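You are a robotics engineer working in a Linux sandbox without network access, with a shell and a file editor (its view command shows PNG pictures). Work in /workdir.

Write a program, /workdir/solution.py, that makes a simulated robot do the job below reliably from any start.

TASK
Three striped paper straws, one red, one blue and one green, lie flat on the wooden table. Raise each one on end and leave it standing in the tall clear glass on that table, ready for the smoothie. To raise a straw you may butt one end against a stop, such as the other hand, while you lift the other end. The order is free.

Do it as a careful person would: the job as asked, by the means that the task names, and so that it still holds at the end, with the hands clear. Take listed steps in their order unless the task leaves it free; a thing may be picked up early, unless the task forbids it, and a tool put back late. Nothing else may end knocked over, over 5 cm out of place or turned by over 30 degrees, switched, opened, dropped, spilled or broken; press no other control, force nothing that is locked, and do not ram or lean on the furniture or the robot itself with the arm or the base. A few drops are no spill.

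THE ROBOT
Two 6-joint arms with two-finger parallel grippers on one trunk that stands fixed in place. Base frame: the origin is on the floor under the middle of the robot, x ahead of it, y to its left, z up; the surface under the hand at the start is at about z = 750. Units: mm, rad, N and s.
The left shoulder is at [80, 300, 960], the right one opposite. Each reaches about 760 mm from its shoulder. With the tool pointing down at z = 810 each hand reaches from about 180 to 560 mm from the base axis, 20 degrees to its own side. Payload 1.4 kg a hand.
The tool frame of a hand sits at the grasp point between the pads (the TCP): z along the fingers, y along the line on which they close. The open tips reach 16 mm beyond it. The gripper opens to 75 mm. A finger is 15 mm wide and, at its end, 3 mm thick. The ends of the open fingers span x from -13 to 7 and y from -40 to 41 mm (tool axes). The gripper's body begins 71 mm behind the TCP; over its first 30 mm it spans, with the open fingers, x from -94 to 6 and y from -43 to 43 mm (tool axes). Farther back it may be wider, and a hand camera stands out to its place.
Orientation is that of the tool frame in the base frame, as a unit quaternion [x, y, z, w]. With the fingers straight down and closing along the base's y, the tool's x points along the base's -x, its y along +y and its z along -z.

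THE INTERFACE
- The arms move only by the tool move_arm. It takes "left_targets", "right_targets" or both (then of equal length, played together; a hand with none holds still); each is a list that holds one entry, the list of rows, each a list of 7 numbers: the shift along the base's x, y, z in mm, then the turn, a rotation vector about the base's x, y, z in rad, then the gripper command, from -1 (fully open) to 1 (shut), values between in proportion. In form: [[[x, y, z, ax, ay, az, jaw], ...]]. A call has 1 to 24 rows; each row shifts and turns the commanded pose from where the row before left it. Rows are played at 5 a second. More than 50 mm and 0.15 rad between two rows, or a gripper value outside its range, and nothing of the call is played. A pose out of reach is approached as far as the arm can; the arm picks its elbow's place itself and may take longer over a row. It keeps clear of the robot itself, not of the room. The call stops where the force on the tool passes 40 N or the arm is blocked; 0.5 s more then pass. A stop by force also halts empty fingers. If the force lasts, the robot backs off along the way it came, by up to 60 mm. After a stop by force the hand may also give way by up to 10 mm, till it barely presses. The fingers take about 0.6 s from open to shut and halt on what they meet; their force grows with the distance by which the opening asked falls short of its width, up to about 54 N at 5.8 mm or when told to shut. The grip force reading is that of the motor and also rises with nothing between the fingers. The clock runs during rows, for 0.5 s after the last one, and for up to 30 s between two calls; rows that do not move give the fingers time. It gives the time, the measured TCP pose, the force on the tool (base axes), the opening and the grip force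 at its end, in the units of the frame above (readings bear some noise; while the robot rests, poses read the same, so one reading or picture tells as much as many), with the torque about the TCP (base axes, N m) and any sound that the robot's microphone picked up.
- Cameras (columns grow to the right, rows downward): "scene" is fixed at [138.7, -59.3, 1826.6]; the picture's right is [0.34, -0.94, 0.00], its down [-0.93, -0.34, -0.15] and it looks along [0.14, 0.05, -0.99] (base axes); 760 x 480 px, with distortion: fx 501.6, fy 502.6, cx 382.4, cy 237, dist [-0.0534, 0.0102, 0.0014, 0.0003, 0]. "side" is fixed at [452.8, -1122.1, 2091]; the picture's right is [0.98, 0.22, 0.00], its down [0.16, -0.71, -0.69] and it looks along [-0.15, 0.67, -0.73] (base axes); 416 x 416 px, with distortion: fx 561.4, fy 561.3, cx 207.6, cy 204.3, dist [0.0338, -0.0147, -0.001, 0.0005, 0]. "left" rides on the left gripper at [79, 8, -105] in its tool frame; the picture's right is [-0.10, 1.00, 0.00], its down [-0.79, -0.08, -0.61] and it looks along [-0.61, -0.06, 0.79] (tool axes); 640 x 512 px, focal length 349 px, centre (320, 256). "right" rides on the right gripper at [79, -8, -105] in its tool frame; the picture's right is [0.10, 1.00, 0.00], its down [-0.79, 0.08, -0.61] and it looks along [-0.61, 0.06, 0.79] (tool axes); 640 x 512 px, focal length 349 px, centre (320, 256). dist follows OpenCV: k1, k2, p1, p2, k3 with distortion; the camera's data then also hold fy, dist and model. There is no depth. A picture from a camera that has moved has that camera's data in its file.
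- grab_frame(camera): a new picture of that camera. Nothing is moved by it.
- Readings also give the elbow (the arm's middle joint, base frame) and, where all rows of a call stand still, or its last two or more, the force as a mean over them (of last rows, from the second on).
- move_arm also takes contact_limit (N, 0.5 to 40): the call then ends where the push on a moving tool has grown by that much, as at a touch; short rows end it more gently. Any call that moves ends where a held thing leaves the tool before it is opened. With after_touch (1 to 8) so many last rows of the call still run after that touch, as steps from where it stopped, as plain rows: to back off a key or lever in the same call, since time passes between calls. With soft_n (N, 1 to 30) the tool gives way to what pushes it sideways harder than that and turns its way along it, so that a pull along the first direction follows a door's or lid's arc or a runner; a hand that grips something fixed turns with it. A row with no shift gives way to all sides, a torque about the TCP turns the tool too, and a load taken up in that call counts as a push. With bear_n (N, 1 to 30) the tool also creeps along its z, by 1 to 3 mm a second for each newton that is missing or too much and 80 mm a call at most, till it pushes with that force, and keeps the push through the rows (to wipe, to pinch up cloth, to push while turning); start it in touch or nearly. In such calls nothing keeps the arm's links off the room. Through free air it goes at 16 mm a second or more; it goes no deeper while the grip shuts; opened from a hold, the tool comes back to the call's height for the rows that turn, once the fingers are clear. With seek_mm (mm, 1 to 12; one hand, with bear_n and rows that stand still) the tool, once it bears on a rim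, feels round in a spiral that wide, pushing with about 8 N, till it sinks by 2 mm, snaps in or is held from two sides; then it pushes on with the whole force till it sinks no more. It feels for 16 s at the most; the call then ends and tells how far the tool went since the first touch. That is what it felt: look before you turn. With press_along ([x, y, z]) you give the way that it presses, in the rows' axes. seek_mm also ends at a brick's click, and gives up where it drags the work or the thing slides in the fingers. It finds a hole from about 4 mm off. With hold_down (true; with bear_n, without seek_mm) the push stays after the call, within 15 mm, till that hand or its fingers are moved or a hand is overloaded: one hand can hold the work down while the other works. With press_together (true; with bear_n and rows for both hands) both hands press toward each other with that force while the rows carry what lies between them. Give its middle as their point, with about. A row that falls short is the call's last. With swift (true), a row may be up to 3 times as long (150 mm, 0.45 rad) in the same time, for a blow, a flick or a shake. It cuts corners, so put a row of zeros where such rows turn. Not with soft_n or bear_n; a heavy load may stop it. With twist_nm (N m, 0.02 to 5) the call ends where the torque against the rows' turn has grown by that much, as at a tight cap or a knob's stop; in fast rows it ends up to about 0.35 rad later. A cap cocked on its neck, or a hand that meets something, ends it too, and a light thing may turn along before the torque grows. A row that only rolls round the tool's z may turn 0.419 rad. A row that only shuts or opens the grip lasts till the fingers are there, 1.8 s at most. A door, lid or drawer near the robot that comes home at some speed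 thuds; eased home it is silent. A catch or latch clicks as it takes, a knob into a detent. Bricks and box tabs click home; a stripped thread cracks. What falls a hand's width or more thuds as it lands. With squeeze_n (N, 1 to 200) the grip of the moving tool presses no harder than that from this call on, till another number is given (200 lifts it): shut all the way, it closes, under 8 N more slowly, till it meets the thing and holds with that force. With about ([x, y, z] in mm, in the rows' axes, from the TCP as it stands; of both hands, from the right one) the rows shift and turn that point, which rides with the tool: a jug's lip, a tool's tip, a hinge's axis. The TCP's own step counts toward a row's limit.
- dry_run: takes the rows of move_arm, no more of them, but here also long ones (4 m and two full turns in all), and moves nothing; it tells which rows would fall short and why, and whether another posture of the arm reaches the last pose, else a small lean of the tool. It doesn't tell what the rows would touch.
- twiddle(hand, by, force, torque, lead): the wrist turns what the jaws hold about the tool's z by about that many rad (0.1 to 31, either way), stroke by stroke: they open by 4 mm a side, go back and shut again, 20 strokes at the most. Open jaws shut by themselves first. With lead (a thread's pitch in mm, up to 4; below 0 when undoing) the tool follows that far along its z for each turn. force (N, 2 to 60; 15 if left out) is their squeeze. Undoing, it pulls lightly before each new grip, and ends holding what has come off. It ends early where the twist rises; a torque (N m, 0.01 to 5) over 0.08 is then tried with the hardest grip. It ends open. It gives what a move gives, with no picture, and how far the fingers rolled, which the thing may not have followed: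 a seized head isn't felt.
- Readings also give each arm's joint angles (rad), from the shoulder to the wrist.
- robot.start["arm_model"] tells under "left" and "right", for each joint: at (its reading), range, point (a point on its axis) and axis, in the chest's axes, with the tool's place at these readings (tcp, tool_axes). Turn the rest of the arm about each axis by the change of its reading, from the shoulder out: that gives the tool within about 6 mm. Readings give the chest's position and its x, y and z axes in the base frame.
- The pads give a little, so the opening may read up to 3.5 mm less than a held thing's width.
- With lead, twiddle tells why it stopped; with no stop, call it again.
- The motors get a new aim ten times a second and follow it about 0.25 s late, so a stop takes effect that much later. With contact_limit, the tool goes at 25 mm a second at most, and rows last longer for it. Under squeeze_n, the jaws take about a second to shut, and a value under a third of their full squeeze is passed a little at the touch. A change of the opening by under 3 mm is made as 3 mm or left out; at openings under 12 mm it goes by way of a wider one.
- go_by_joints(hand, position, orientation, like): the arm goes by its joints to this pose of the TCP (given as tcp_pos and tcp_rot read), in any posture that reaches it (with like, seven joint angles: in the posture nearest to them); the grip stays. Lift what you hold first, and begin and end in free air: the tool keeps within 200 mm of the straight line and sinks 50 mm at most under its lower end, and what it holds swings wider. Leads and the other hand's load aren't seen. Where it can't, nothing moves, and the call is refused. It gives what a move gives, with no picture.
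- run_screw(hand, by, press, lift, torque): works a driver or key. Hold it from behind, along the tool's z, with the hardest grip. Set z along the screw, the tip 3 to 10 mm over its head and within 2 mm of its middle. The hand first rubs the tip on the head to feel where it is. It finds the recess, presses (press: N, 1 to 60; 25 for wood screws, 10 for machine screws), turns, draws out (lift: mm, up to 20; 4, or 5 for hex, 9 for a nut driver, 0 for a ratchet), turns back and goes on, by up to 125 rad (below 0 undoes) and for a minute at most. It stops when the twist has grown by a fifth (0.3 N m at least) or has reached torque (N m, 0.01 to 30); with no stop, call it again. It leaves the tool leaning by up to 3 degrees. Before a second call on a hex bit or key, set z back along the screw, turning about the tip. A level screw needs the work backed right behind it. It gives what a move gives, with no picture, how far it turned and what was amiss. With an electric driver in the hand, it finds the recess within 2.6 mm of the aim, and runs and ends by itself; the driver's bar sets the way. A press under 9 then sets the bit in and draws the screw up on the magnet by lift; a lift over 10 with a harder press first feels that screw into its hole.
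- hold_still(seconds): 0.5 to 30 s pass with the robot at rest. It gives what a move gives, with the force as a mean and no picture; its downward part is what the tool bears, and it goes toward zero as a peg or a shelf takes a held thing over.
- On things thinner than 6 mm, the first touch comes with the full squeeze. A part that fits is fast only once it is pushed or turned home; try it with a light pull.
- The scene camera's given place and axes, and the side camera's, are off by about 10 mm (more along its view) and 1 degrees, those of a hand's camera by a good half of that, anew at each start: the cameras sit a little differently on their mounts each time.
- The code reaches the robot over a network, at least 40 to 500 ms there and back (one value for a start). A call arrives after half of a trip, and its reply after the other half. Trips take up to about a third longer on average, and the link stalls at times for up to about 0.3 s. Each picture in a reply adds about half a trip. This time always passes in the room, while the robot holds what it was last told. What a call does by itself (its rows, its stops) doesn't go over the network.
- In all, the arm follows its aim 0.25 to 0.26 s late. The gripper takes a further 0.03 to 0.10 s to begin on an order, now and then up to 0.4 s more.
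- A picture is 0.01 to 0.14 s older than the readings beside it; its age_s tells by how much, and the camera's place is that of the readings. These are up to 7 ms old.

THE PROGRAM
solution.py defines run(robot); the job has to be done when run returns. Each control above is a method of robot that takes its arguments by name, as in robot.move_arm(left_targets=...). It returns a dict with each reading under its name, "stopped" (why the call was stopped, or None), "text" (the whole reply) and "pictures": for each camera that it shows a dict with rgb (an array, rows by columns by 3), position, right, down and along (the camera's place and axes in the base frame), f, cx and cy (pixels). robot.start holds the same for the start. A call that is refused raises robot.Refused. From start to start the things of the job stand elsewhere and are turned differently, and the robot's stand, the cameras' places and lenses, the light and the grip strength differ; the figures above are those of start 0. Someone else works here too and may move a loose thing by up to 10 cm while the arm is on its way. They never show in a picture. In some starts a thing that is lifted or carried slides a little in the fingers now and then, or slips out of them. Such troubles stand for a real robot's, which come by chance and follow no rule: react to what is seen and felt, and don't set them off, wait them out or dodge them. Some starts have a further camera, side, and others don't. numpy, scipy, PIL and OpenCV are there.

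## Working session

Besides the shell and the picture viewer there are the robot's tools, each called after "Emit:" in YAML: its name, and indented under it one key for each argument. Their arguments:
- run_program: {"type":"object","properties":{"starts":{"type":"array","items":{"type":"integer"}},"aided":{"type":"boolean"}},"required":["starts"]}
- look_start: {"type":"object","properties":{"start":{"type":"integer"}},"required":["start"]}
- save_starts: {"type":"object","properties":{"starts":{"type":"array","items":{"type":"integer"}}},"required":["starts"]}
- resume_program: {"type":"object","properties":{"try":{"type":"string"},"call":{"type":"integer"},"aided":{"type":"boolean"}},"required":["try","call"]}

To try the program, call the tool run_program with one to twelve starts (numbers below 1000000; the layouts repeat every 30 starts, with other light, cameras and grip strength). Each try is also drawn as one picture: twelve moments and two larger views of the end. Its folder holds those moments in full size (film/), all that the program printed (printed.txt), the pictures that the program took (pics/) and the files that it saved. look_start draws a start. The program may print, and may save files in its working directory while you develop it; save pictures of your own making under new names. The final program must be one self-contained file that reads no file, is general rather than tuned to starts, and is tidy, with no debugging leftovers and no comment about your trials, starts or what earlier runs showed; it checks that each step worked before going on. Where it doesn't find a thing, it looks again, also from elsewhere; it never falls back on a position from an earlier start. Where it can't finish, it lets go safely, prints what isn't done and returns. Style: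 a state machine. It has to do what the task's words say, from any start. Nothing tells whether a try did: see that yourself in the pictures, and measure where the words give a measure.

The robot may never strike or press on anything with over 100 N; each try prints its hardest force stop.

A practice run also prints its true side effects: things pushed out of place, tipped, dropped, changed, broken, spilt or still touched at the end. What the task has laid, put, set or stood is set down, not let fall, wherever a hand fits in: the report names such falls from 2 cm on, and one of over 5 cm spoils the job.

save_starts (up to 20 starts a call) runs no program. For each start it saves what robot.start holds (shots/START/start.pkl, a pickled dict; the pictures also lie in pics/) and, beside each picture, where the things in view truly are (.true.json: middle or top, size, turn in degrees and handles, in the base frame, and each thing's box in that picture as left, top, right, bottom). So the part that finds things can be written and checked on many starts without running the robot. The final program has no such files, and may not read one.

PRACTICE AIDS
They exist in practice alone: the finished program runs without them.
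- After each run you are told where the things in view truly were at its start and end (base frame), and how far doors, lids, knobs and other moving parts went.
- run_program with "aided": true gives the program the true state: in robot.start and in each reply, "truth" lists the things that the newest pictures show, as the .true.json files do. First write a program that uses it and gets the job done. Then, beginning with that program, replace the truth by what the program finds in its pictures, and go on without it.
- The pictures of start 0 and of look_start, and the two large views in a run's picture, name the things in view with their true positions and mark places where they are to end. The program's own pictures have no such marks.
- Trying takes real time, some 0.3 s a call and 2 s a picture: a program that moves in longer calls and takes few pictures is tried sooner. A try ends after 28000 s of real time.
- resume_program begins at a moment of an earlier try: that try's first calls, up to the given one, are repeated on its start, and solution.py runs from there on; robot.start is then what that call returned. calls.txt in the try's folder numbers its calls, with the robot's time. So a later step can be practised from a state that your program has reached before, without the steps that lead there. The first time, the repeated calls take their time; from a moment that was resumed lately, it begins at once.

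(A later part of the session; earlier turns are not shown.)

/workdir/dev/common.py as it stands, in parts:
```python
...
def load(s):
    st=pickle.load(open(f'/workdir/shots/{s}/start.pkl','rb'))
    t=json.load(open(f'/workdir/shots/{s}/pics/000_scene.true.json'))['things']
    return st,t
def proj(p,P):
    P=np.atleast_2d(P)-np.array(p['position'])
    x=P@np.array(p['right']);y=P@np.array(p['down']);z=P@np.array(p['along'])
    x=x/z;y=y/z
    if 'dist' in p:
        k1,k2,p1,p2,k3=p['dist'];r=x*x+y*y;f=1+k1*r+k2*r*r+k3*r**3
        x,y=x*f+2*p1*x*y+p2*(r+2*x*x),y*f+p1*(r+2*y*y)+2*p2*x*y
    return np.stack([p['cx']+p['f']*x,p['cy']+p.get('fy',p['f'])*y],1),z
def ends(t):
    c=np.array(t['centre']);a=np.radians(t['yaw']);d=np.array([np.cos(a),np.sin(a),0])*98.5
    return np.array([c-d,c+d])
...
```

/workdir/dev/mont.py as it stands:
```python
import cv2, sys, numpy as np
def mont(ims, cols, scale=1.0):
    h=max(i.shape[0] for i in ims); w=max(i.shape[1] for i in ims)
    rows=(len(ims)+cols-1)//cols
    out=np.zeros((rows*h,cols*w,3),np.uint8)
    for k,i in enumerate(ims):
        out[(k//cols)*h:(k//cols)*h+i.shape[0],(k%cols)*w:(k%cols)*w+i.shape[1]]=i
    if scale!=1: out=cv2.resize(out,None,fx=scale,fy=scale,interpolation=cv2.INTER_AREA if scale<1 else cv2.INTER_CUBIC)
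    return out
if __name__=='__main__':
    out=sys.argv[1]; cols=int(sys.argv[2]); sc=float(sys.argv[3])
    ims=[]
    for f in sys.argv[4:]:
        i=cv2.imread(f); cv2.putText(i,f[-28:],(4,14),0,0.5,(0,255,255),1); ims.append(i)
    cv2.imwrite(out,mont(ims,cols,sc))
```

View /workdir/v/a.png

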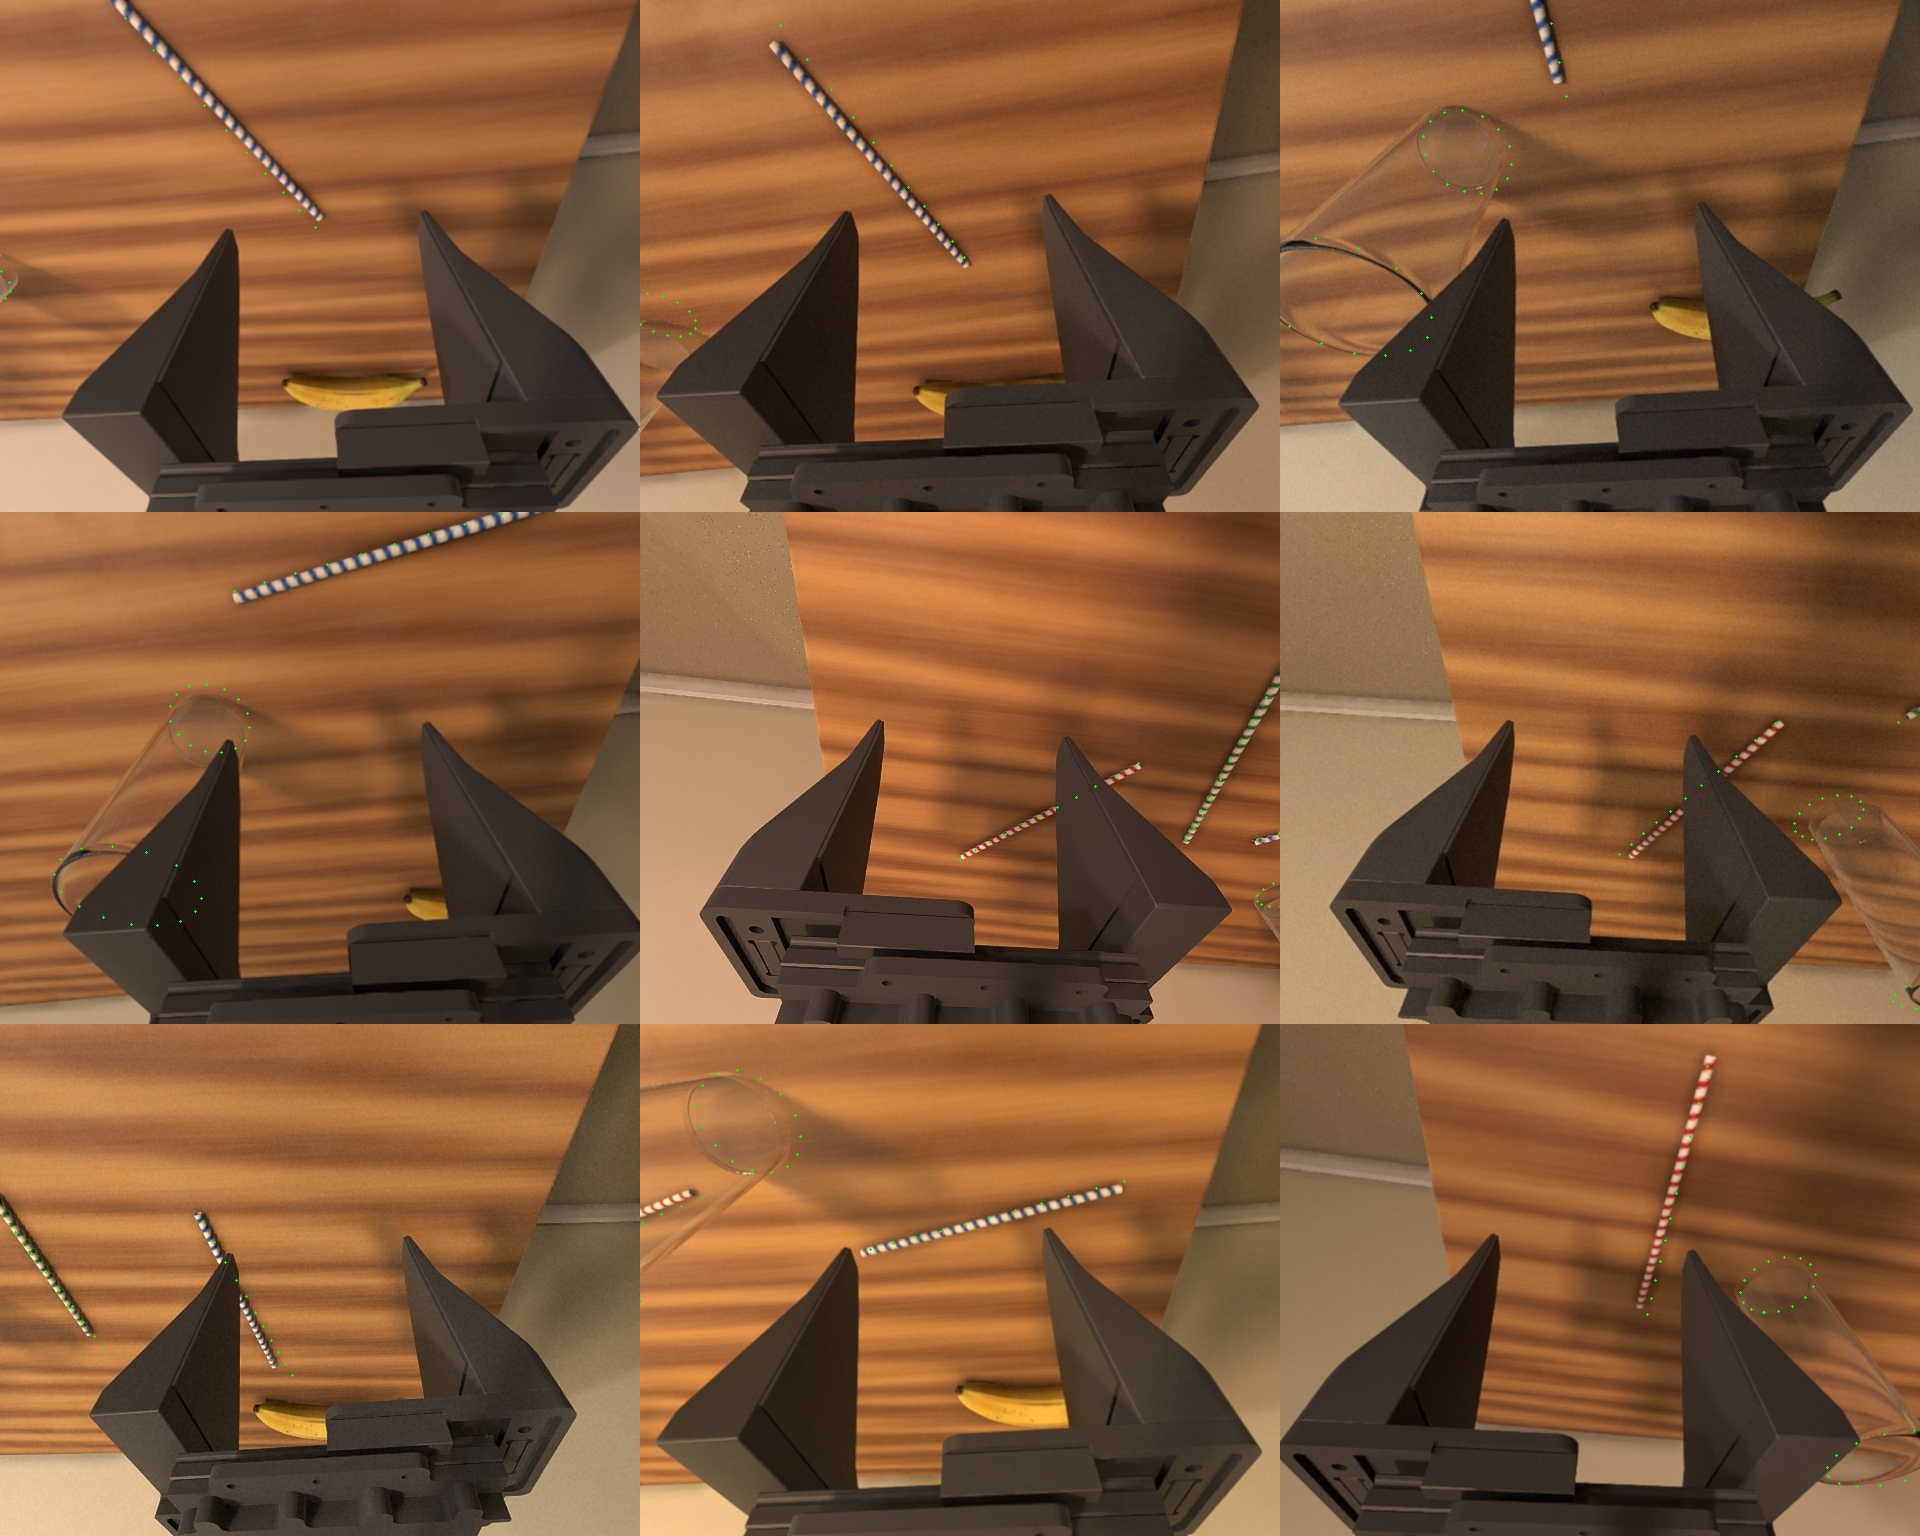

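```bash
cd /workdir; cat > dev/t2.py <<'E'
from common import *
from mont import mont
def strip(p,a,b,sc=4,w=14,ext=12):
    a=np.array(a,float);b=np.array(b,float);L=np.linalg.norm(b-a);d=(b-a)/L;n=np.array([-d[1],d[0]])
    s=np.arange(-ext,L+ext,1/sc);t=np.arange(-w,w,1/sc)
    M=a+s[None,:,None]*d+t[:,None,None]*n
    return cv2.remap(p['rgb'][...,::-1].copy(),M[...,0].astype('f4'),M[...,1].astype('f4'),cv2.INTER_CUBIC)
ims=[]
st,t=load(5); ims.append(strip(st['pictures']['left'],(773-640,43),(968-640,266),5))
st,t=load(13); ims.append(strip(st['pictures']['left'],(862-640,1253-1024),(1123-640,1188-1024),5))
st,t=load(20); ims.append(strip(st['pictures']['right'],(1711-1280,1055-1024),(1640-1280,1309-1024),5))
for s in (0,9,17,21,25,26,34):
    st,t=load(s); p=st['pictures']['scene']
    row=[]
    for th in t:
        if 'straw' in th['name']:
            uv,z=proj(p,ends(th)); row.append(strip(p,uv[0],uv[1],4,14,12))
    ims.append(np.concatenate(row,1))
cv2.imwrite('/workdir/v/a.png',mont(ims,1))
ims=[]
for s in range(40):
    st,t=load(s); p=st['pictures']['scene']
    for th in t:
        if 'glass' in th['name']:
            uv,z=proj(p,np.array(th['centre'])+[0,0,30]); u,v=uv[0]
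            ims.append(cv2.resize(cv2.getRectSubPix(p['rgb'][...,::-1].copy(),(90,90),(u,v)),None,fx=2.5,fy=2.5,interpolation=cv2.INTER_CUBIC))
cv2.imwrite('/workdir/v/b.png',mont(ims,8))
for s in range(40):
    st,t=load(s); print(s,[round(st['pictures'][c]['f']) for c in ('left','right')], [st['pictures'][c]['rgb'].shape[:2] for c in ('left','right')], 'dist' in st['pictures']['left'],end='; ')
E
cd dev; python3 t2.py
```

```text
0 [349, 349] [(512, 640), (512, 640)] False; 1 [349, 349] [(512, 640), (512, 640)] False; 2 [349, 349] [(512, 640), (512, 640)] False; 3 [349, 349] [(512, 640), (512, 640)] False; 4 [349, 349] [(512, 640), (512, 640)] False; 5 [349, 349] [(512, 640), (512, 640)] False; 6 [349, 349] [(512, 640), (512, 640)] False; 7 [349, 349] [(512, 640), (512, 640)] False; 8 [349, 349] [(512, 640), (512, 640)] False; 9 [349, 349] [(512, 640), (512, 640)] False; 10 [349, 349] [(512, 640), (512, 640)] False; 11 [349, 349] [(512, 640), (512, 640)] False; 12 [349, 349] [(512, 640), (512, 640)] False; 13 [349, 349] [(512, 640), (512, 640)] False; 14 [349, 349] [(512, 640), (512, 640)] False; 15 [349, 349] [(512, 640), (512, 640)] False; 16 [349, 349] [(512, 640), (512, 640)] False; 17 [349, 349] [(512, 640), (512, 640)] False; 18 [349, 349] [(512, 640), (512, 640)] False; 19 [349, 349] [(512, 640), (512, 640)] False; 20 [349, 349] [(512, 640), (512, 640)] False; 21 [349, 349] [(512, 640), (512, 640)] False; 22 [349, 349] [(512, 640), (512, 640)] False; 23 [349, 349] [(512, 640), (512, 640)] False; 24 [349, 349] [(512, 640), (512, 640)] False; 25 [349, 349] [(512, 640), (512, 640)] False; 26 [349, 349] [(512, 640), (512, 640)] False; 27 [349, 349] [(512, 640), (512, 640)] False; 28 [349, 349] [(512, 640), (512, 640)] False; 29 [349, 349] [(512, 640), (512, 640)] False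; 30 [349, 349] [(512, 640), (512, 640)] False; 31 [349, 349] [(512, 640), (512, 640)] False; 32 [349, 349] [(512, 640), (512, 640)] False; 33 [349, 349] [(512, 640), (512, 640)] False; 34 [349, 349] [(512, 640), (512, 640)] False; 35 [349, 349] [(512, 640), (512, 640)] False; 36 [349, 349] [(512, 640), (512, 640)] False; 37 [349, 349] [(512, 640), (512, 640)] False; 38 [349, 349] [(512, 640), (512, 640)] False; 39 [349, 349] [(512, 640), (512, 640)] False; 
```

View /workdir/v/a.png

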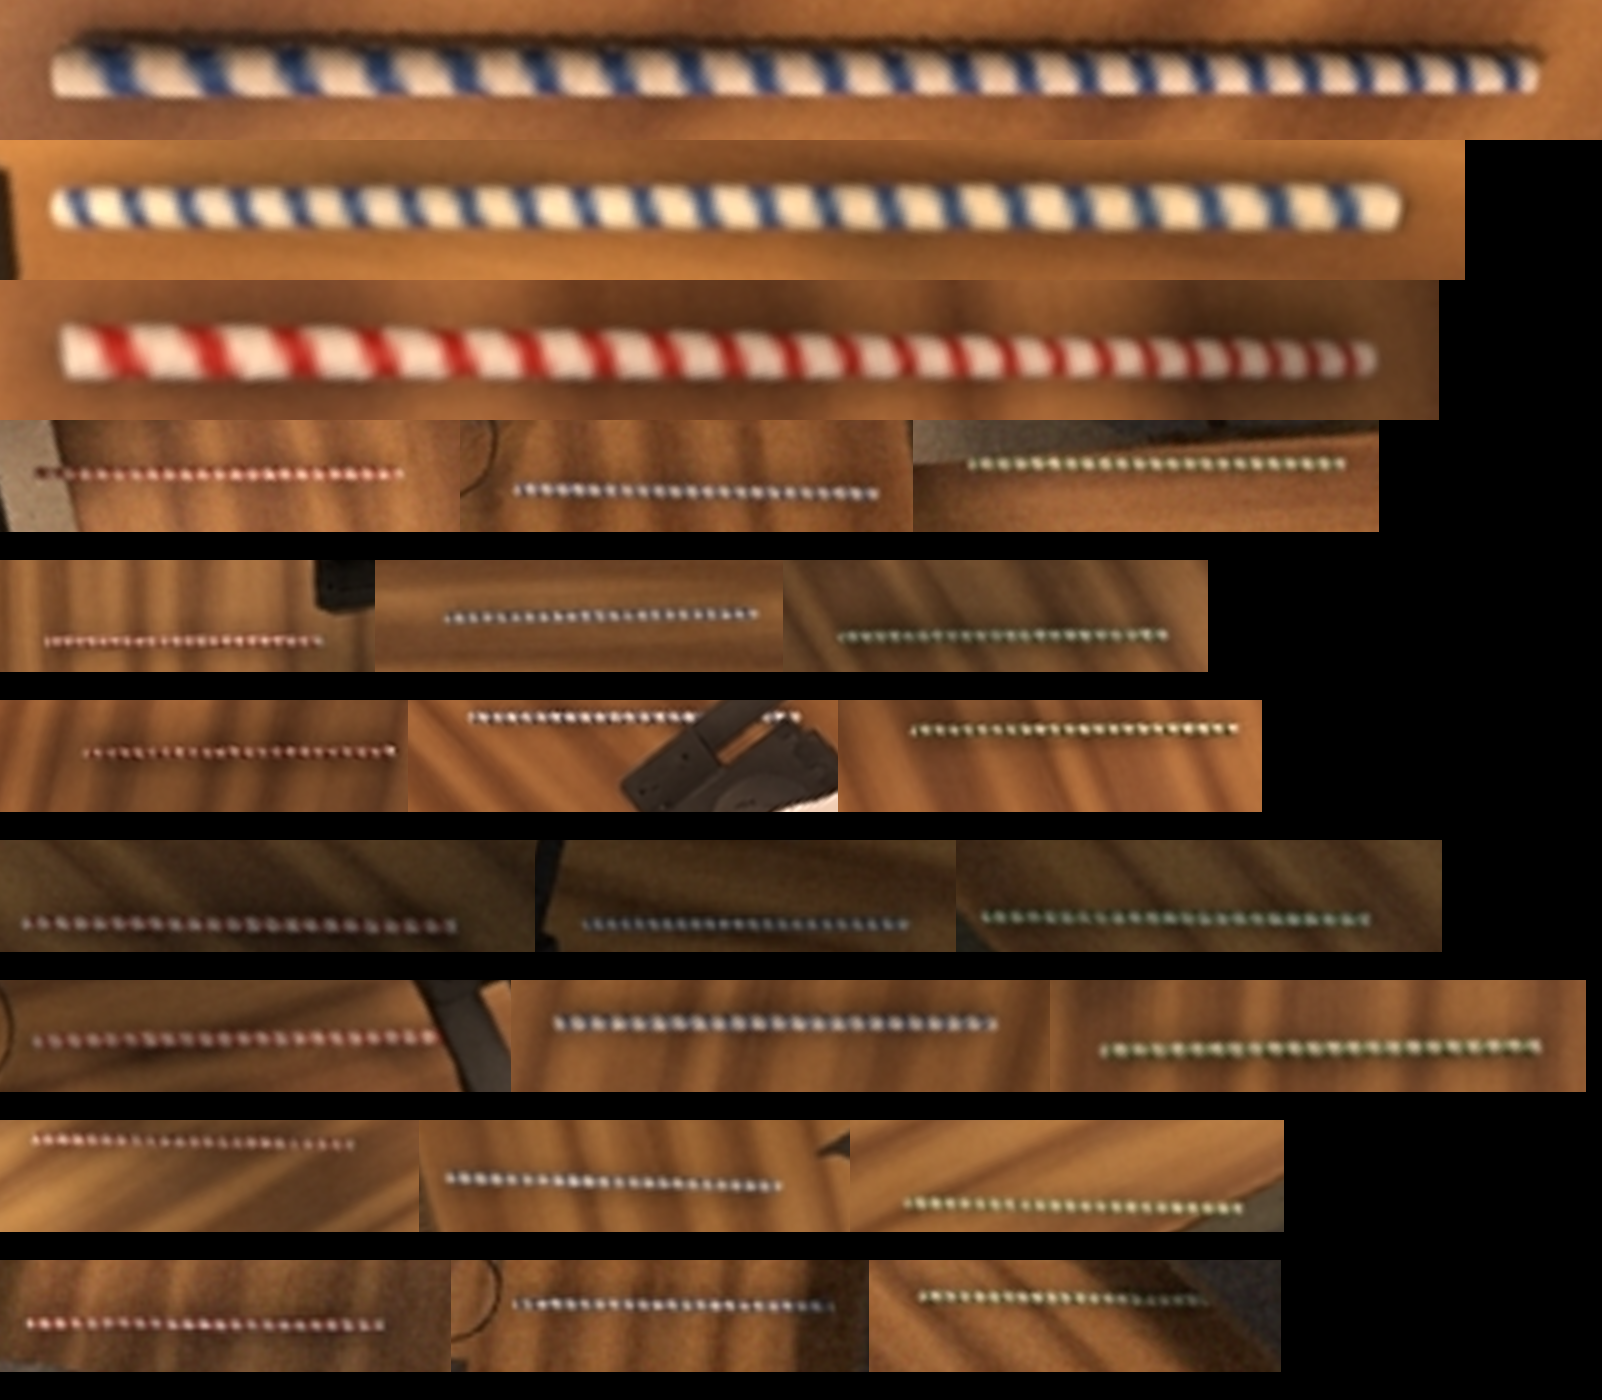

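View /workdir/v/b.png

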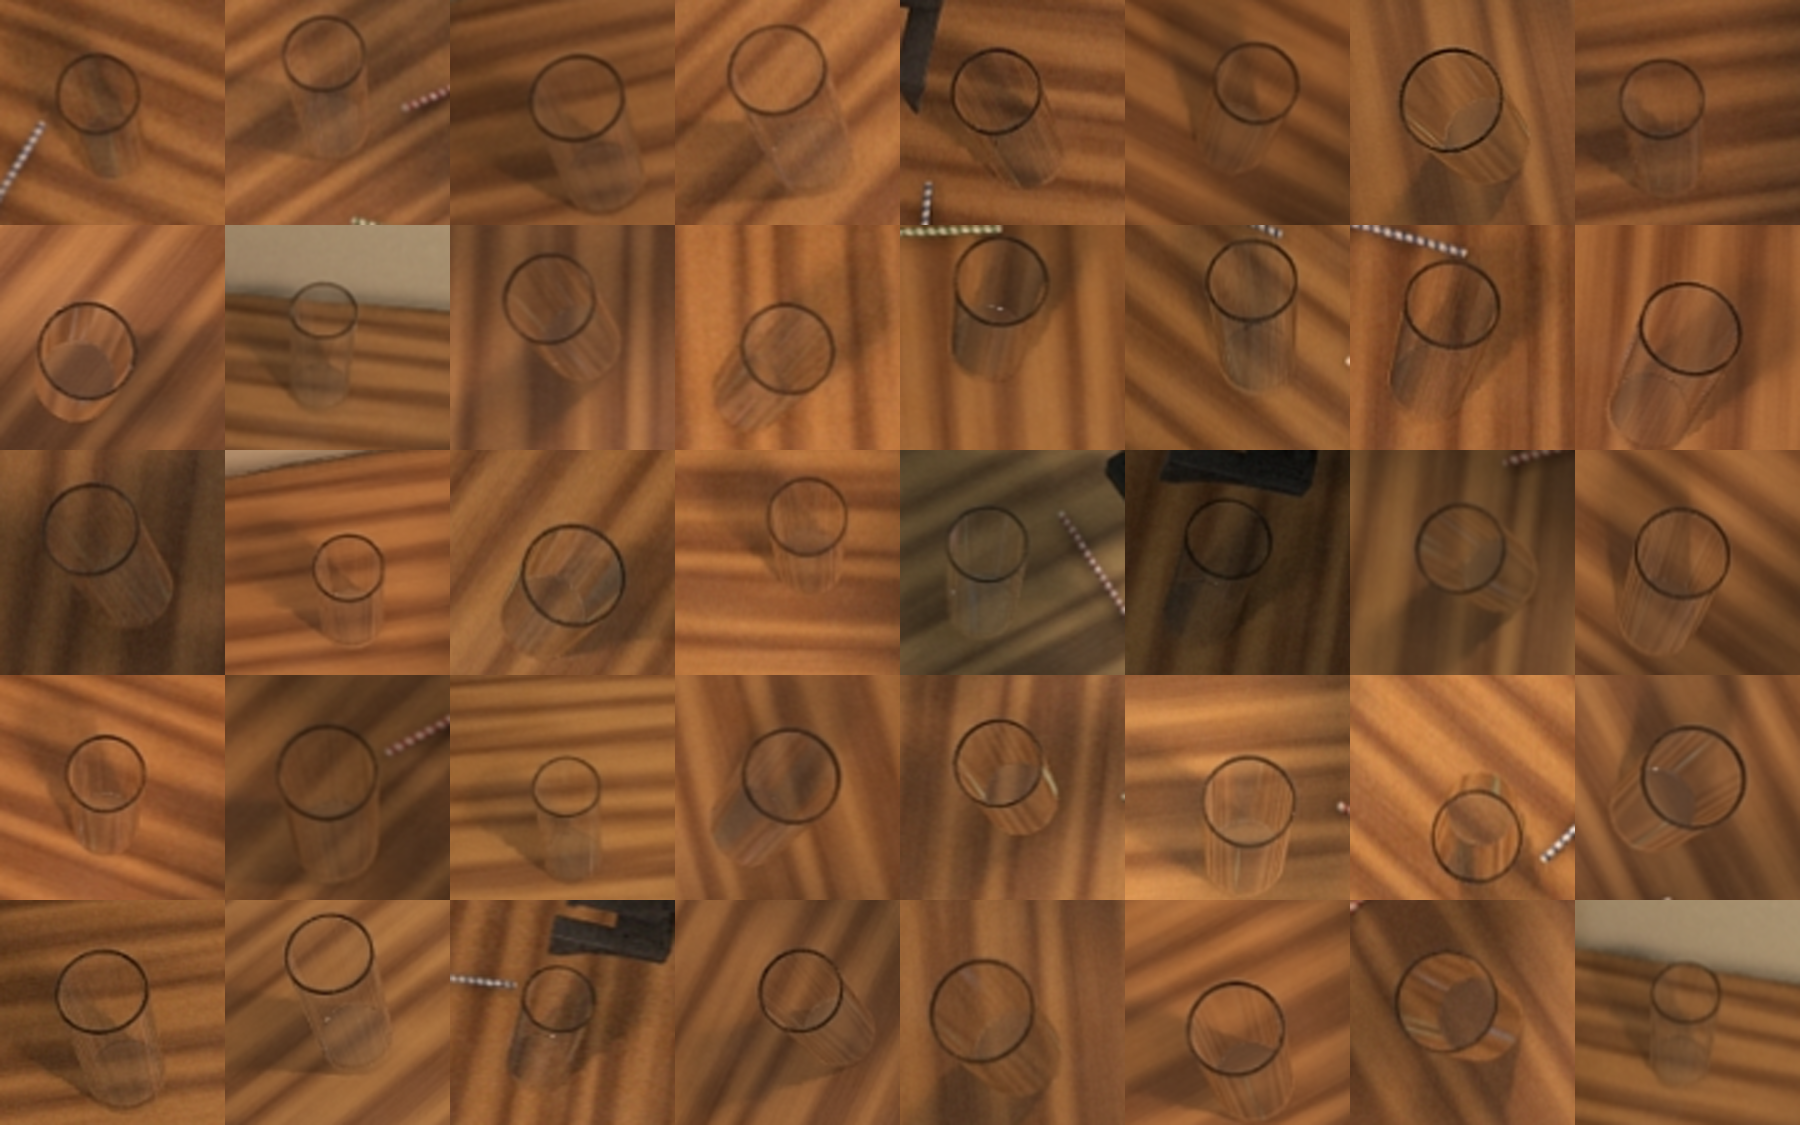

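```bash
cd /workdir; cat > dev/t3.py <<'E'
from common import *
from mont import mont
def top(p,z,sc=2.5):
    X,Y=np.meshgrid(np.arange(1100,-150,-sc),np.arange(700,-700,-sc),indexing='ij')
    uv,_=proj(p,np.stack([X.ravel(),Y.ravel(),X.ravel()*0+z],1))
    im=cv2.remap(p['rgb'][...,::-1].copy(),uv[:,0].reshape(X.shape).astype('f4'),uv[:,1].reshape(X.shape).astype('f4'),cv2.INTER_LINEAR)
    for x in range(-100,1101,100):
        r=int((1100-x)/sc); cv2.line(im,(0,r),(25,r),(0,255,0),1); cv2.line(im,(275,r),(285,r),(0,255,0),1); cv2.putText(im,str(x),(26,r+4),0,0.35,(0,255,0),1)
    for y in range(-600,601,100):
        c=int((700-y)/sc); cv2.line(im,(c,0),(c,10),(0,255,0),1); cv2.putText(im,str(y),(c-12,22),0,0.3,(0,255,0),1)
    return im
ims=[]
for s in (0,4,9,12,16,19,17,27): 
    st,t=load(s); ims.append(top(st['pictures']['scene'],750))
st,t=load(19); ims.append(top(st['pictures']['scene'],893))
cv2.imwrite('/workdir/v/a.png',mont(ims,3))
ims=[cv2.resize(load(s)[0]['pictures']['side']['rgb'][...,::-1],None,fx=1.5,fy=1.5) for s in (1,4,9,12,16,19)]
cv2.imwrite('/workdir/v/b.png',mont(ims,3))
E
cd dev; python3 t3.py
```

```text
(no output)
```

View /workdir/v/a.png

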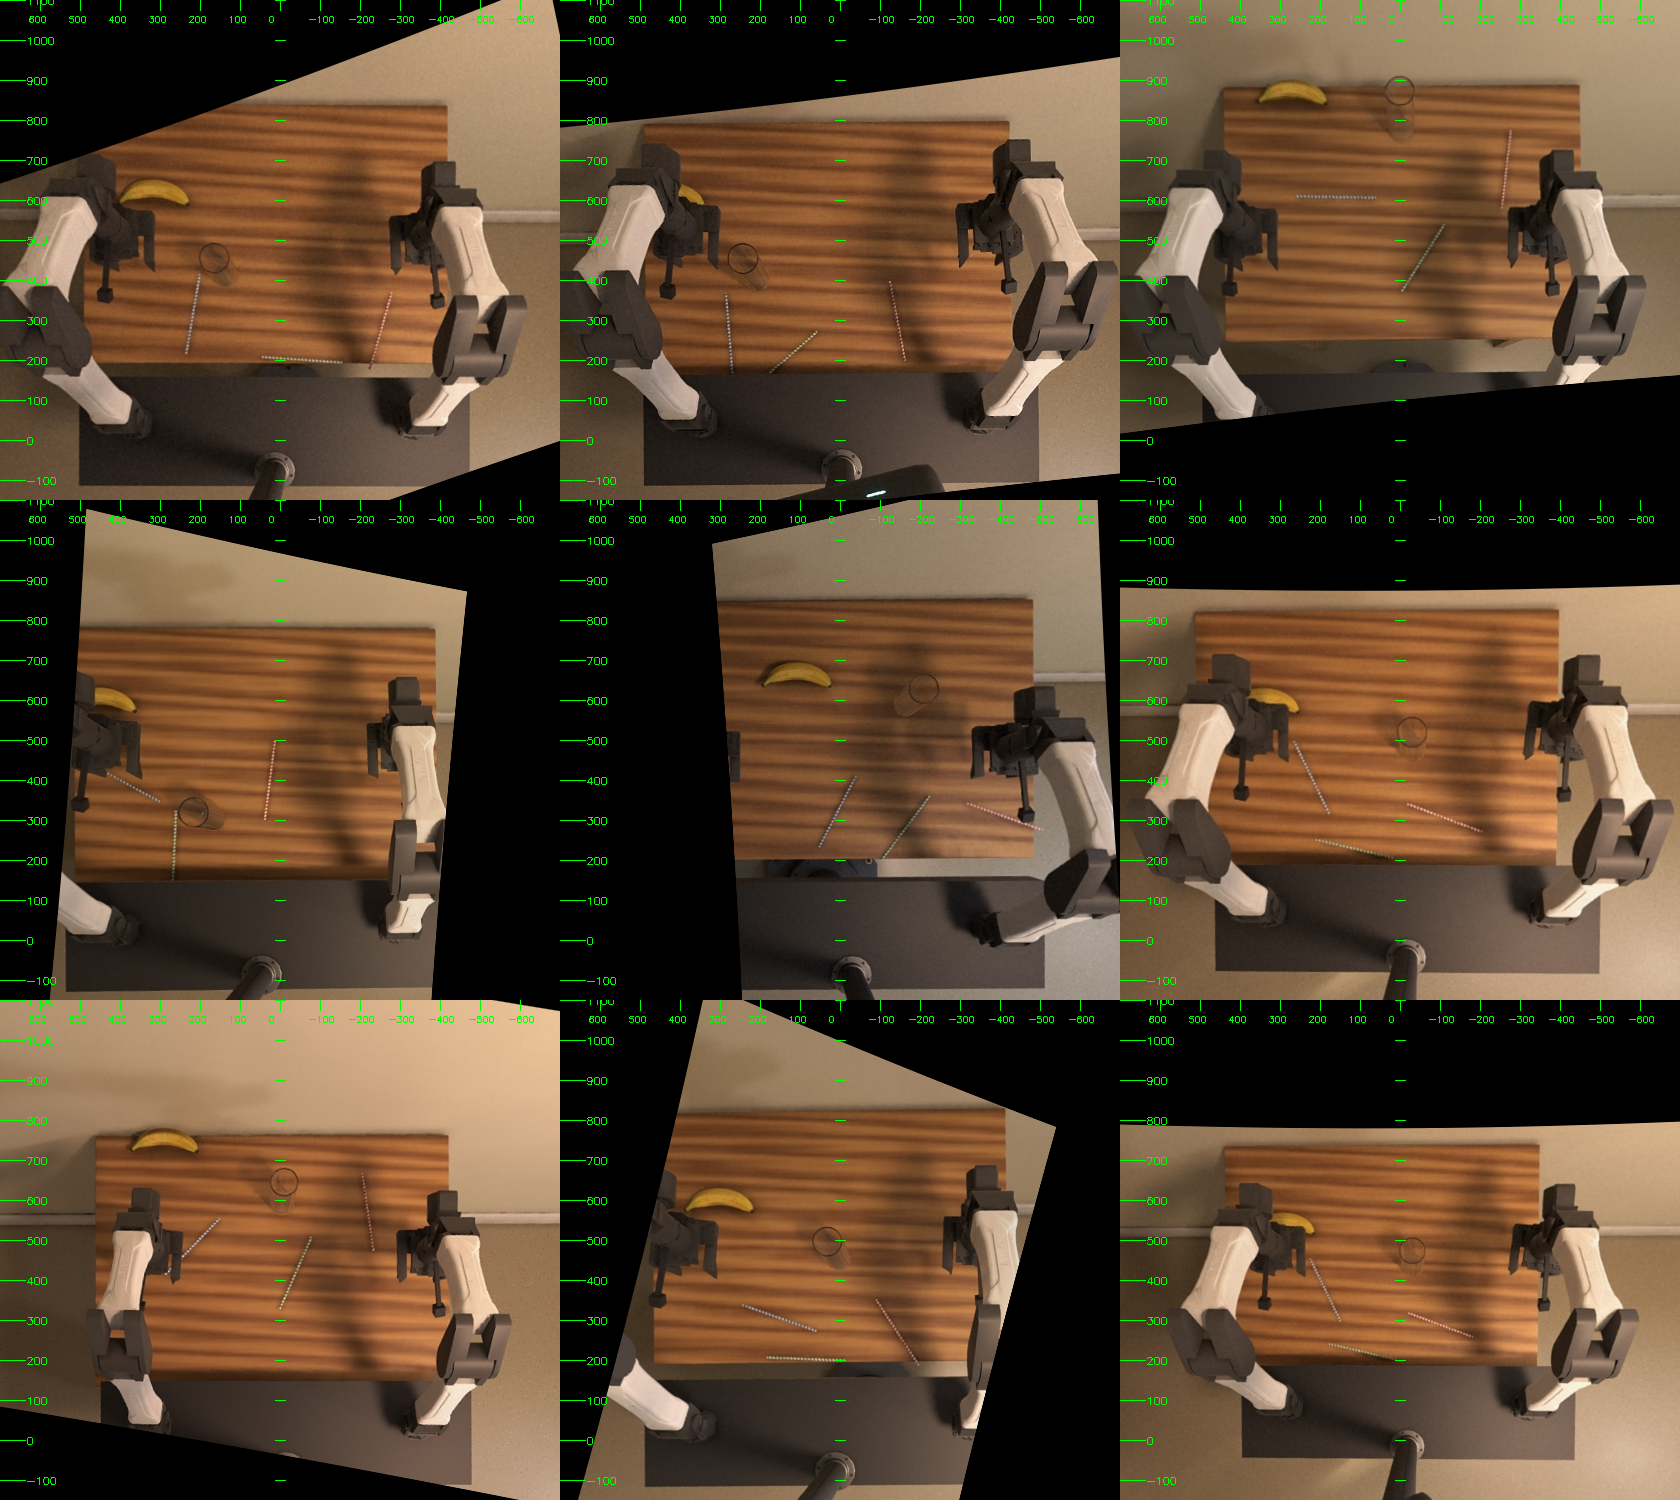

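View /workdir/v/b.png

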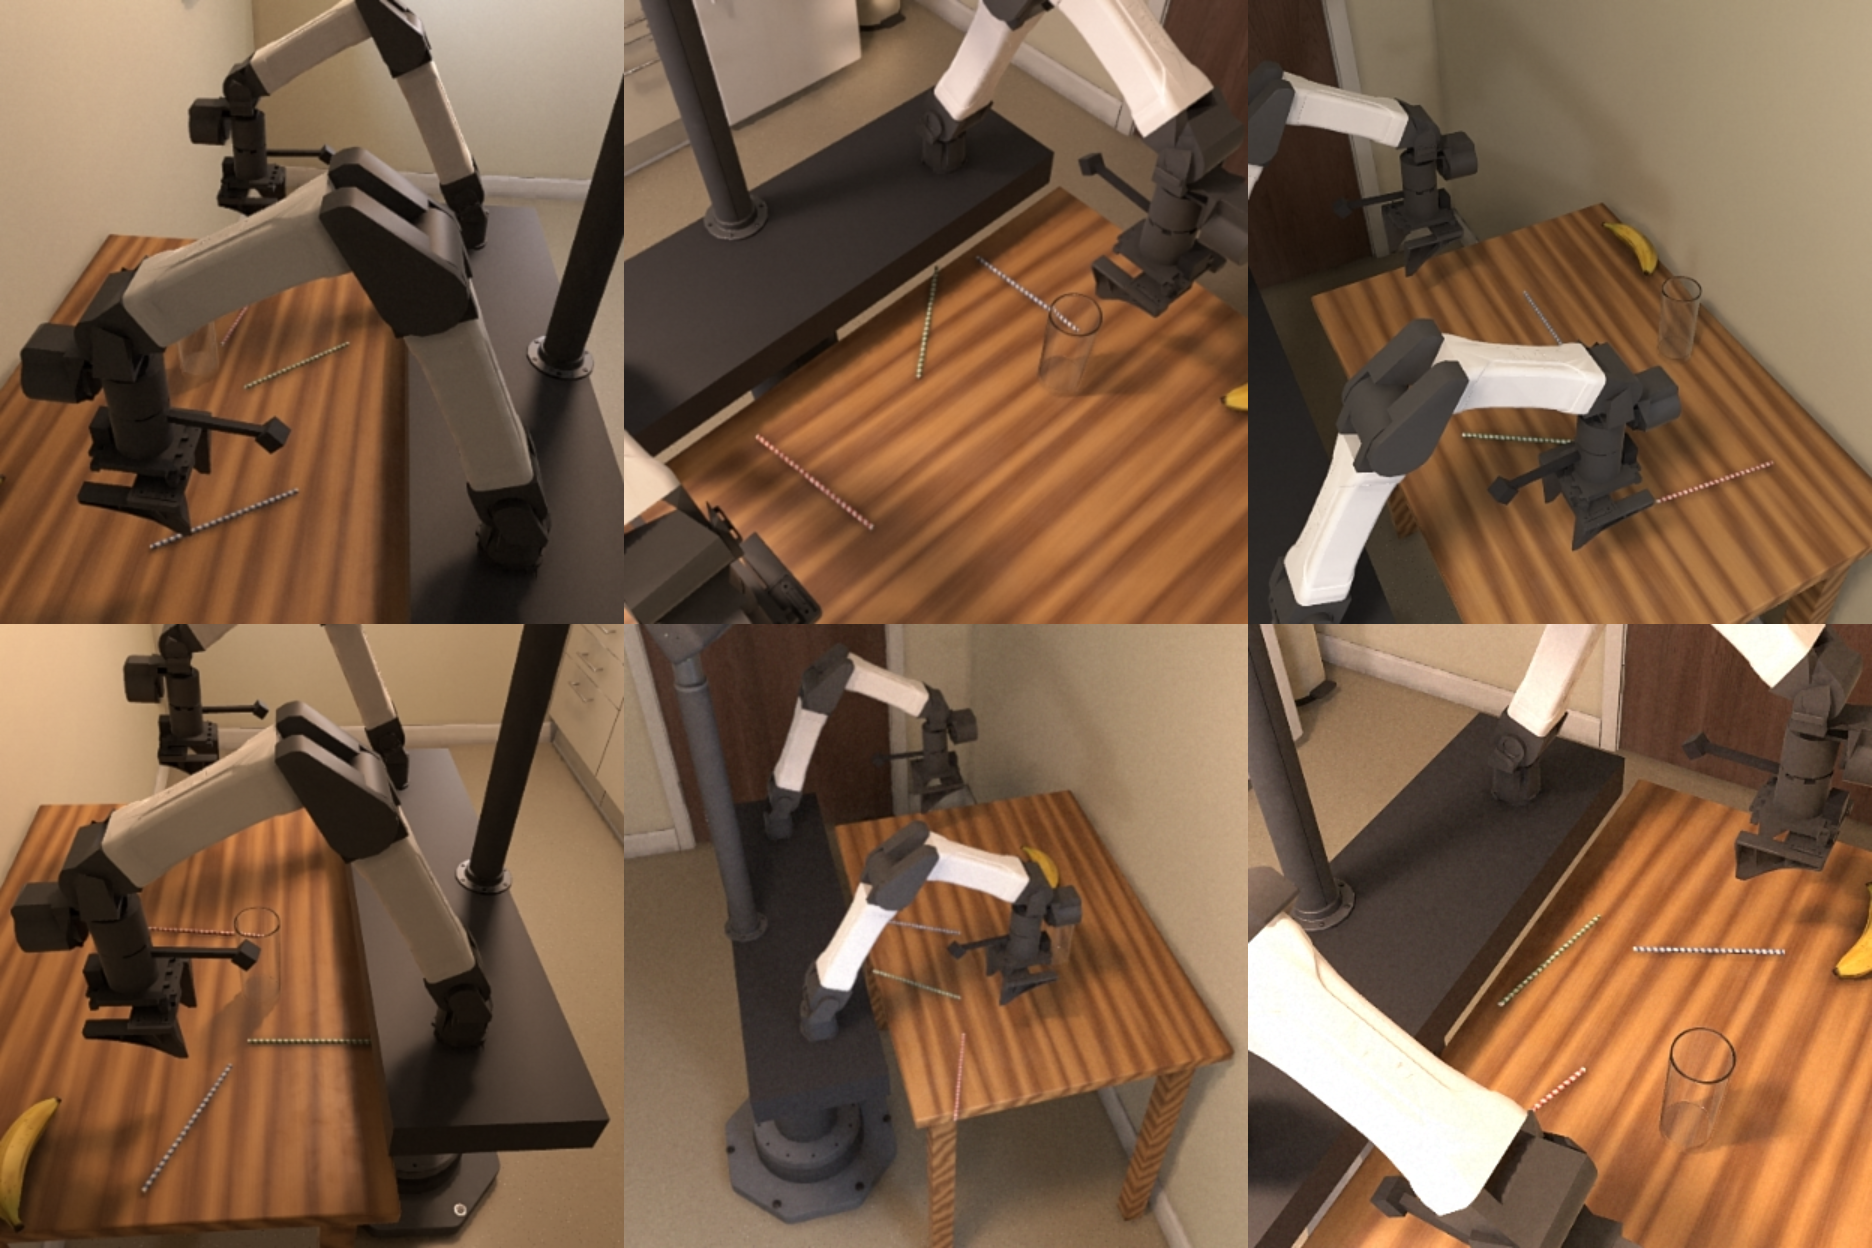

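```bash
cd /workdir; cat > dev/kin.py <<'E'
import numpy as np
from scipy.spatial.transform import Rotation as Rot
UP = np.array([0.0, 0.0, 1.0])
SIDE = {'left': 1.0, 'right': -1.0}
UPPER, FORE, BEND, LINK4, HAND, CRANK = 264.0, 252.24, 0.2402, 74.0, 166.3, 44.0
Q_LOW = np.array([-2.5, -1.53, 0.24, -1.536, -1.535, -2.059])
Q_HIGH = np.array([2.5, 2.05, 3.05, 1.536, 1.535, 2.059])

def chain(hand, q):
    q = np.asarray(q, float)
    c, s, o = np.cos(q[..., 0]), np.sin(q[..., 0]), np.zeros(q.shape[:-1])
    r, n = np.stack([c, s, o], -1), np.stack([-s, c, o], -1)
    way = lambda a: np.sin(a)[..., None] * r + np.cos(a)[..., None] * UP
    shoulder = np.array([60.0, 300.0 * SIDE[hand], 960.0]) + 20.0 * r
    elbow = shoulder + UPPER * way(q[..., 1])
    wrist = elbow + FORE * way(q[..., 1] + q[..., 2] - BEND)
    pitch = q[..., 1] + q[..., 2] + q[..., 3]
    centre = wrist + LINK4 * way(pitch)
    x0 = way(pitch + np.pi / 2)
    z = np.cos(q[..., 4:5]) * way(pitch) + np.sin(q[..., 4:5]) * n
    x = np.cos(q[..., 5:6]) * x0 + np.sin(q[..., 5:6]) * np.cross(z, x0)
    return dict(shoulder=shoulder, elbow=elbow, wrist=wrist, centre=centre, x0=x0,
                p=centre + HAND * z + CRANK * x, R=np.stack([x, np.cross(z, x), z], -1))

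def fk(hand, q):
    c = chain(hand, q)
    return c['p'], c['R']

def ik(hand, p, R):
    x, z = R[..., 0], R[..., 2]
    w = p - HAND * z - CRANK * x - np.array([60.0, 300.0 * SIDE[hand], 960.0])
    q1 = np.arctan2(w[..., 1], w[..., 0])
    c, s, o = np.cos(q1), np.sin(q1), np.zeros(q1.shape)
    r, n = np.stack([c, s, o], -1), np.stack([-s, c, o], -1)
    q5 = np.arcsin(np.clip((z * n).sum(-1), -1, 1))
    pitch = np.arctan2((z * r).sum(-1), z[..., 2])
    pitch = (pitch + 0.5) % (2 * np.pi) - 0.5
    x0 = np.cos(pitch)[..., None] * r - np.sin(pitch)[..., None] * UP
    q6 = np.arctan2((x * np.cross(z, x0)).sum(-1), (x * x0).sum(-1))
    a = (w * r).sum(-1) - 20.0 - LINK4 * np.sin(pitch)
    b = w[..., 2] - LINK4 * np.cos(pitch)
    cosine = (a * a + b * b - UPPER ** 2 - FORE ** 2) / (2 * UPPER * FORE)
    knee = np.where(np.abs(cosine) < 1, np.arccos(np.clip(cosine, -1, 1)), np.nan)
    q2 = np.arctan2(a, b) - np.arctan2(FORE * np.sin(knee), UPPER + FORE * np.cos(knee))
    return np.stack([q1, q2, knee + BEND, pitch - q2 - knee - BEND, q5, q6], -1)
E
cat > dev/t4.py <<'E'
from common import *
from kin import *
np.set_printoptions(precision=4,suppress=True)
for s in (0,1,19):
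    st,t=load(s)
    for h in ('left','right'):
        p=np.array(st[h+'_tcp_pos']);R=Rot.from_quat(st[h+'_tcp_rot']).as_matrix()
        q=ik(h,p,R); print(h,q,st[h+'_joint angles'],fk(h,q)[0]-p, chain(h,q)['elbow'],st[h+'_elbow'])
        c=st['pictures'][h]; print('   cam',R.T@(c['position']-p),R.T@c['right'],R.T@c['down'],R.T@c['along'])
E
cd dev; python3 t4.py
```

```text
left [ 0.0053  0.4637  1.6292  1.0427 -0.008   0.0053] [-0.005, 0.464, 0.0, 1.628, 1.044, 1.564, -0.005] [-0. -0.  0.] [ 198.0796  300.7366 1196.1202] [198.0, 300.9, 1196.2]
   cam [  78.9684    6.5579 -105.5315] [-0.0976  0.9953 -0.0025] [-0.7878 -0.0788 -0.6109] [-0.6082 -0.0578  0.7918]
right [-0.0028  0.467   1.6318  1.0508 -0.008  -0.0048] [-0.003, 0.468, 0.0, 1.63, 1.052, 1.578, -0.005] [-0.  0. -0.] [ 198.853  -300.3951 1195.7325] [199.2, -300.0, 1196.1]
   cam [  78.261    -7.3912 -105.521 ] [ 0.0964  0.9953 -0.0022] [-0.7882  0.0751 -0.6109] [-0.6079  0.0606  0.7917]
left [-0.0046  0.4621  1.6185  1.069   0.006   0.0054] [0.005, 0.463, 0.0, 1.618, 1.07, 1.576, -0.005] [0. 0. 0.] [ 197.6869  299.3687 1196.3164] [198.1, 299.1, 1196.2]
   cam [  78.515     7.0522 -105.1328] [-0.0991  0.9951  0.0008] [-0.7881 -0.078  -0.6105] [-0.6075 -0.0611  0.792 ]
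right [ 0.0053  0.4688  1.6276  1.0431 -0.006  -0.0047] [0.007, 0.468, 0.0, 1.628, 1.042, 1.578, -0.003] [-0.  0. -0.] [ 199.2835 -299.2565 1195.5143] [199.1, -298.9, 1196.0]
   cam [  79.0609   -7.0396 -105.2155] [0.0956 0.9954 0.001 ] [-0.7873  0.0763 -0.6117] [-0.609   0.0576  0.791 ]
left [-0.0057  0.4614  1.61    1.0842 -0.006   0.0044] [0.005, 0.461, 0.0, 1.609, 1.084, 1.564, -0.005] [ 0.  0. -0.] [ 197.5279  299.2203 1196.3952] [198.0, 299.2, 1195.9]
   cam [  78.1639    7.5915 -105.2664] [-0.099   0.9951  0.0017] [-0.7861 -0.0773 -0.6133] [-0.6101 -0.062   0.7899]
right [-0.0052  0.4649  1.6308  1.0519  0.01   -0.0072] [-0.005, 0.468, 0.0, 1.627, 1.054, 1.562, -0.005] [0. 0. 0.] [ 198.366  -300.7183 1195.9768] [199.0, -301.0, 1196.0]
   cam [  79.048    -6.8875 -105.3026] [0.0966 0.9952 0.0024] [-0.7874  0.0779 -0.6115] [-0.6088  0.0573  0.7913]
```

```bash
cd /workdir; cat > dev/exp_base.py <<'E'
import pickle, json, time
np.set_printoptions(precision=2,suppress=True,linewidth=200)
class X:
    def __init__(s,robot):
        s.r=robot; s.last=robot.start; s.log=[]; s.jaw={'left':-1.0,'right':-1.0}
        s.cmd={h:s.pose(h) for h in SIDE}
    def pose(s,h):
        return np.array(s.last[h+'_tcp_pos'],float),Rot.from_quat(s.last[h+'_tcp_rot']).as_matrix()
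    def keep(s,tag,r):
        if 'left_tcp_pos' in r: s.last=r
        s.log.append((tag,r,{h:(c[0].copy(),c[1].copy()) for h,c in s.cmd.items()}))
    def rows(s,h,poses,jaw):
        out=[];p,R=s.cmd[h]
        for p2,R2 in poses:
            out.append([*map(float,p2-p),*map(float,Rot.from_matrix(R2@R.T).as_rotvec()),float(jaw)]);p,R=p2,R2
        s.cmd[h]=(p,R); return out
    def play(s,h,poses,jaw=None,tag='',**kw):
        if jaw is not None: s.jaw[h]=jaw
        for i in range(0,len(poses),24):
            t0=time.time()
            r=s.r.move_arm(**{h+'_targets':[s.rows(h,poses[i:i+24],s.jaw[h])]},**kw); s.keep(tag,r)
            p,R=s.pose(h)
            print(tag,h,'t',r['time_s'],'pos',p,'err',p-s.cmd[h][0],np.degrees(Rot.from_matrix(R@s.cmd[h][1].T).as_rotvec()),'F',r[h+'_ft_force'],'open',r[h+'_opening'],r[h+'_finger_force'],'stop',r['stopped'],list(r.get('pictures',{})),round(time.time()-t0,1))
        return r
    def line(s,h,p2,R2=None,step=30,**kw):
        p,R=s.cmd[h]; R2=R if R2 is None else R2; p2=np.array(p2,float)
        v=Rot.from_matrix(R2@R.T).as_rotvec(); n=int(max(1,np.ceil(np.linalg.norm(p2-p)/step),np.ceil(np.linalg.norm(v)/0.12)))
        return s.play(h,[(p+(p2-p)*k/n,Rot.from_rotvec(v*k/n).as_matrix()@R) for k in range(1,n+1)],**kw)
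    def joint(s,h,p2,R2,**kw):
        q0=ik(h,*s.cmd[h]);q1=ik(h,np.array(p2,float),R2); print('  q',q0,q1)
        for n in range(1,200):
            P,R=fk(h,q0+np.linspace(0,1,n+1)[:,None]*(q1-q0))
            if np.linalg.norm(np.diff(P,axis=0),axis=1).max()<35 and np.linalg.norm(Rot.from_matrix(R[1:]@R[:-1].transpose(0,2,1)).as_rotvec(),axis=1).max()<0.12: break
        return s.play(h,list(zip(P[1:],R[1:])),**kw)
    def grab(s,c,tag=''):
        t0=time.time(); r=s.r.grab_frame(camera=c); s.keep(tag,r); print('grab',c,tag,round(time.time()-t0,1)); s.truth(r); return r
    def truth(s,r):
        for t in r.get('truth',[]) if isinstance(r.get('truth',[]),list) else r['truth']['things']:
            print('      ',t['name'],t['centre'],t['yaw'],t['tilt'],t['foot_top_z'])
    def save(s):
        pickle.dump((s.r.start,s.log),open('log.pkl','wb'))
def frame(z,x):
    z=np.array(z,float);z/=np.linalg.norm(z);x=np.array(x,float);x=x-z*(x@z);x/=np.linalg.norm(x)
    return np.stack([x,np.cross(z,x),z],1)
def jaw(mm): return 1-2*mm/75
E
cat > dev/exp1.py <<'E'
def run(robot):
    x=X(robot)
    try:
        print(robot.start.keys()); print(robot.start['truth'])
        d=np.array([-np.cos(np.radians(-16)),-np.sin(np.radians(-16)),0]); c=np.array([279,-253,753.])
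        g=c-d*(98.5-15)
        R=frame([0,0,-1],d)
        r=x.joint('right',g+[0,0,80],R,jaw=jaw(30),tag='above'); print(r['text']); print(r.keys())
        r=x.grab('right'); print(r['text']); print(r.keys())
        x.line('right',g+[0,0,35],tag='lower')
        x.grab('right')
        x.line('right',g+[0,0,35],tag='still')
        for z in (28,24,20,16,12,8,4,0):
            x.line('right',g+[0,0,z],tag='z%d'%z)
        x.grab('right')
        r=x.line('right',g+[0,0,0],jaw=1,squeeze_n=10,tag='close'); print(r['text'])
        x.grab('right')
        x.line('right',g+[0,0,60],step=10,tag='lift')
        x.grab('right');x.grab('scene')
        x.line('right',g+[0,0,200],tag='lift')
        gl=np.array([415,127,900.])
        u=np.array([415-60,127+300,0.]);u/=np.linalg.norm(u)
        Ri=frame(u,[0,0,-1])
        x.joint('right',gl+[0,0,182+40]+13*-u,Ri,tag='raise')
        x.grab('right');x.grab('scene');x.grab('side')
    finally:
        x.save()
E
cat dev/kin.py dev/exp_base.py dev/exp1.py > solution.py
```

```text
(no output)
```

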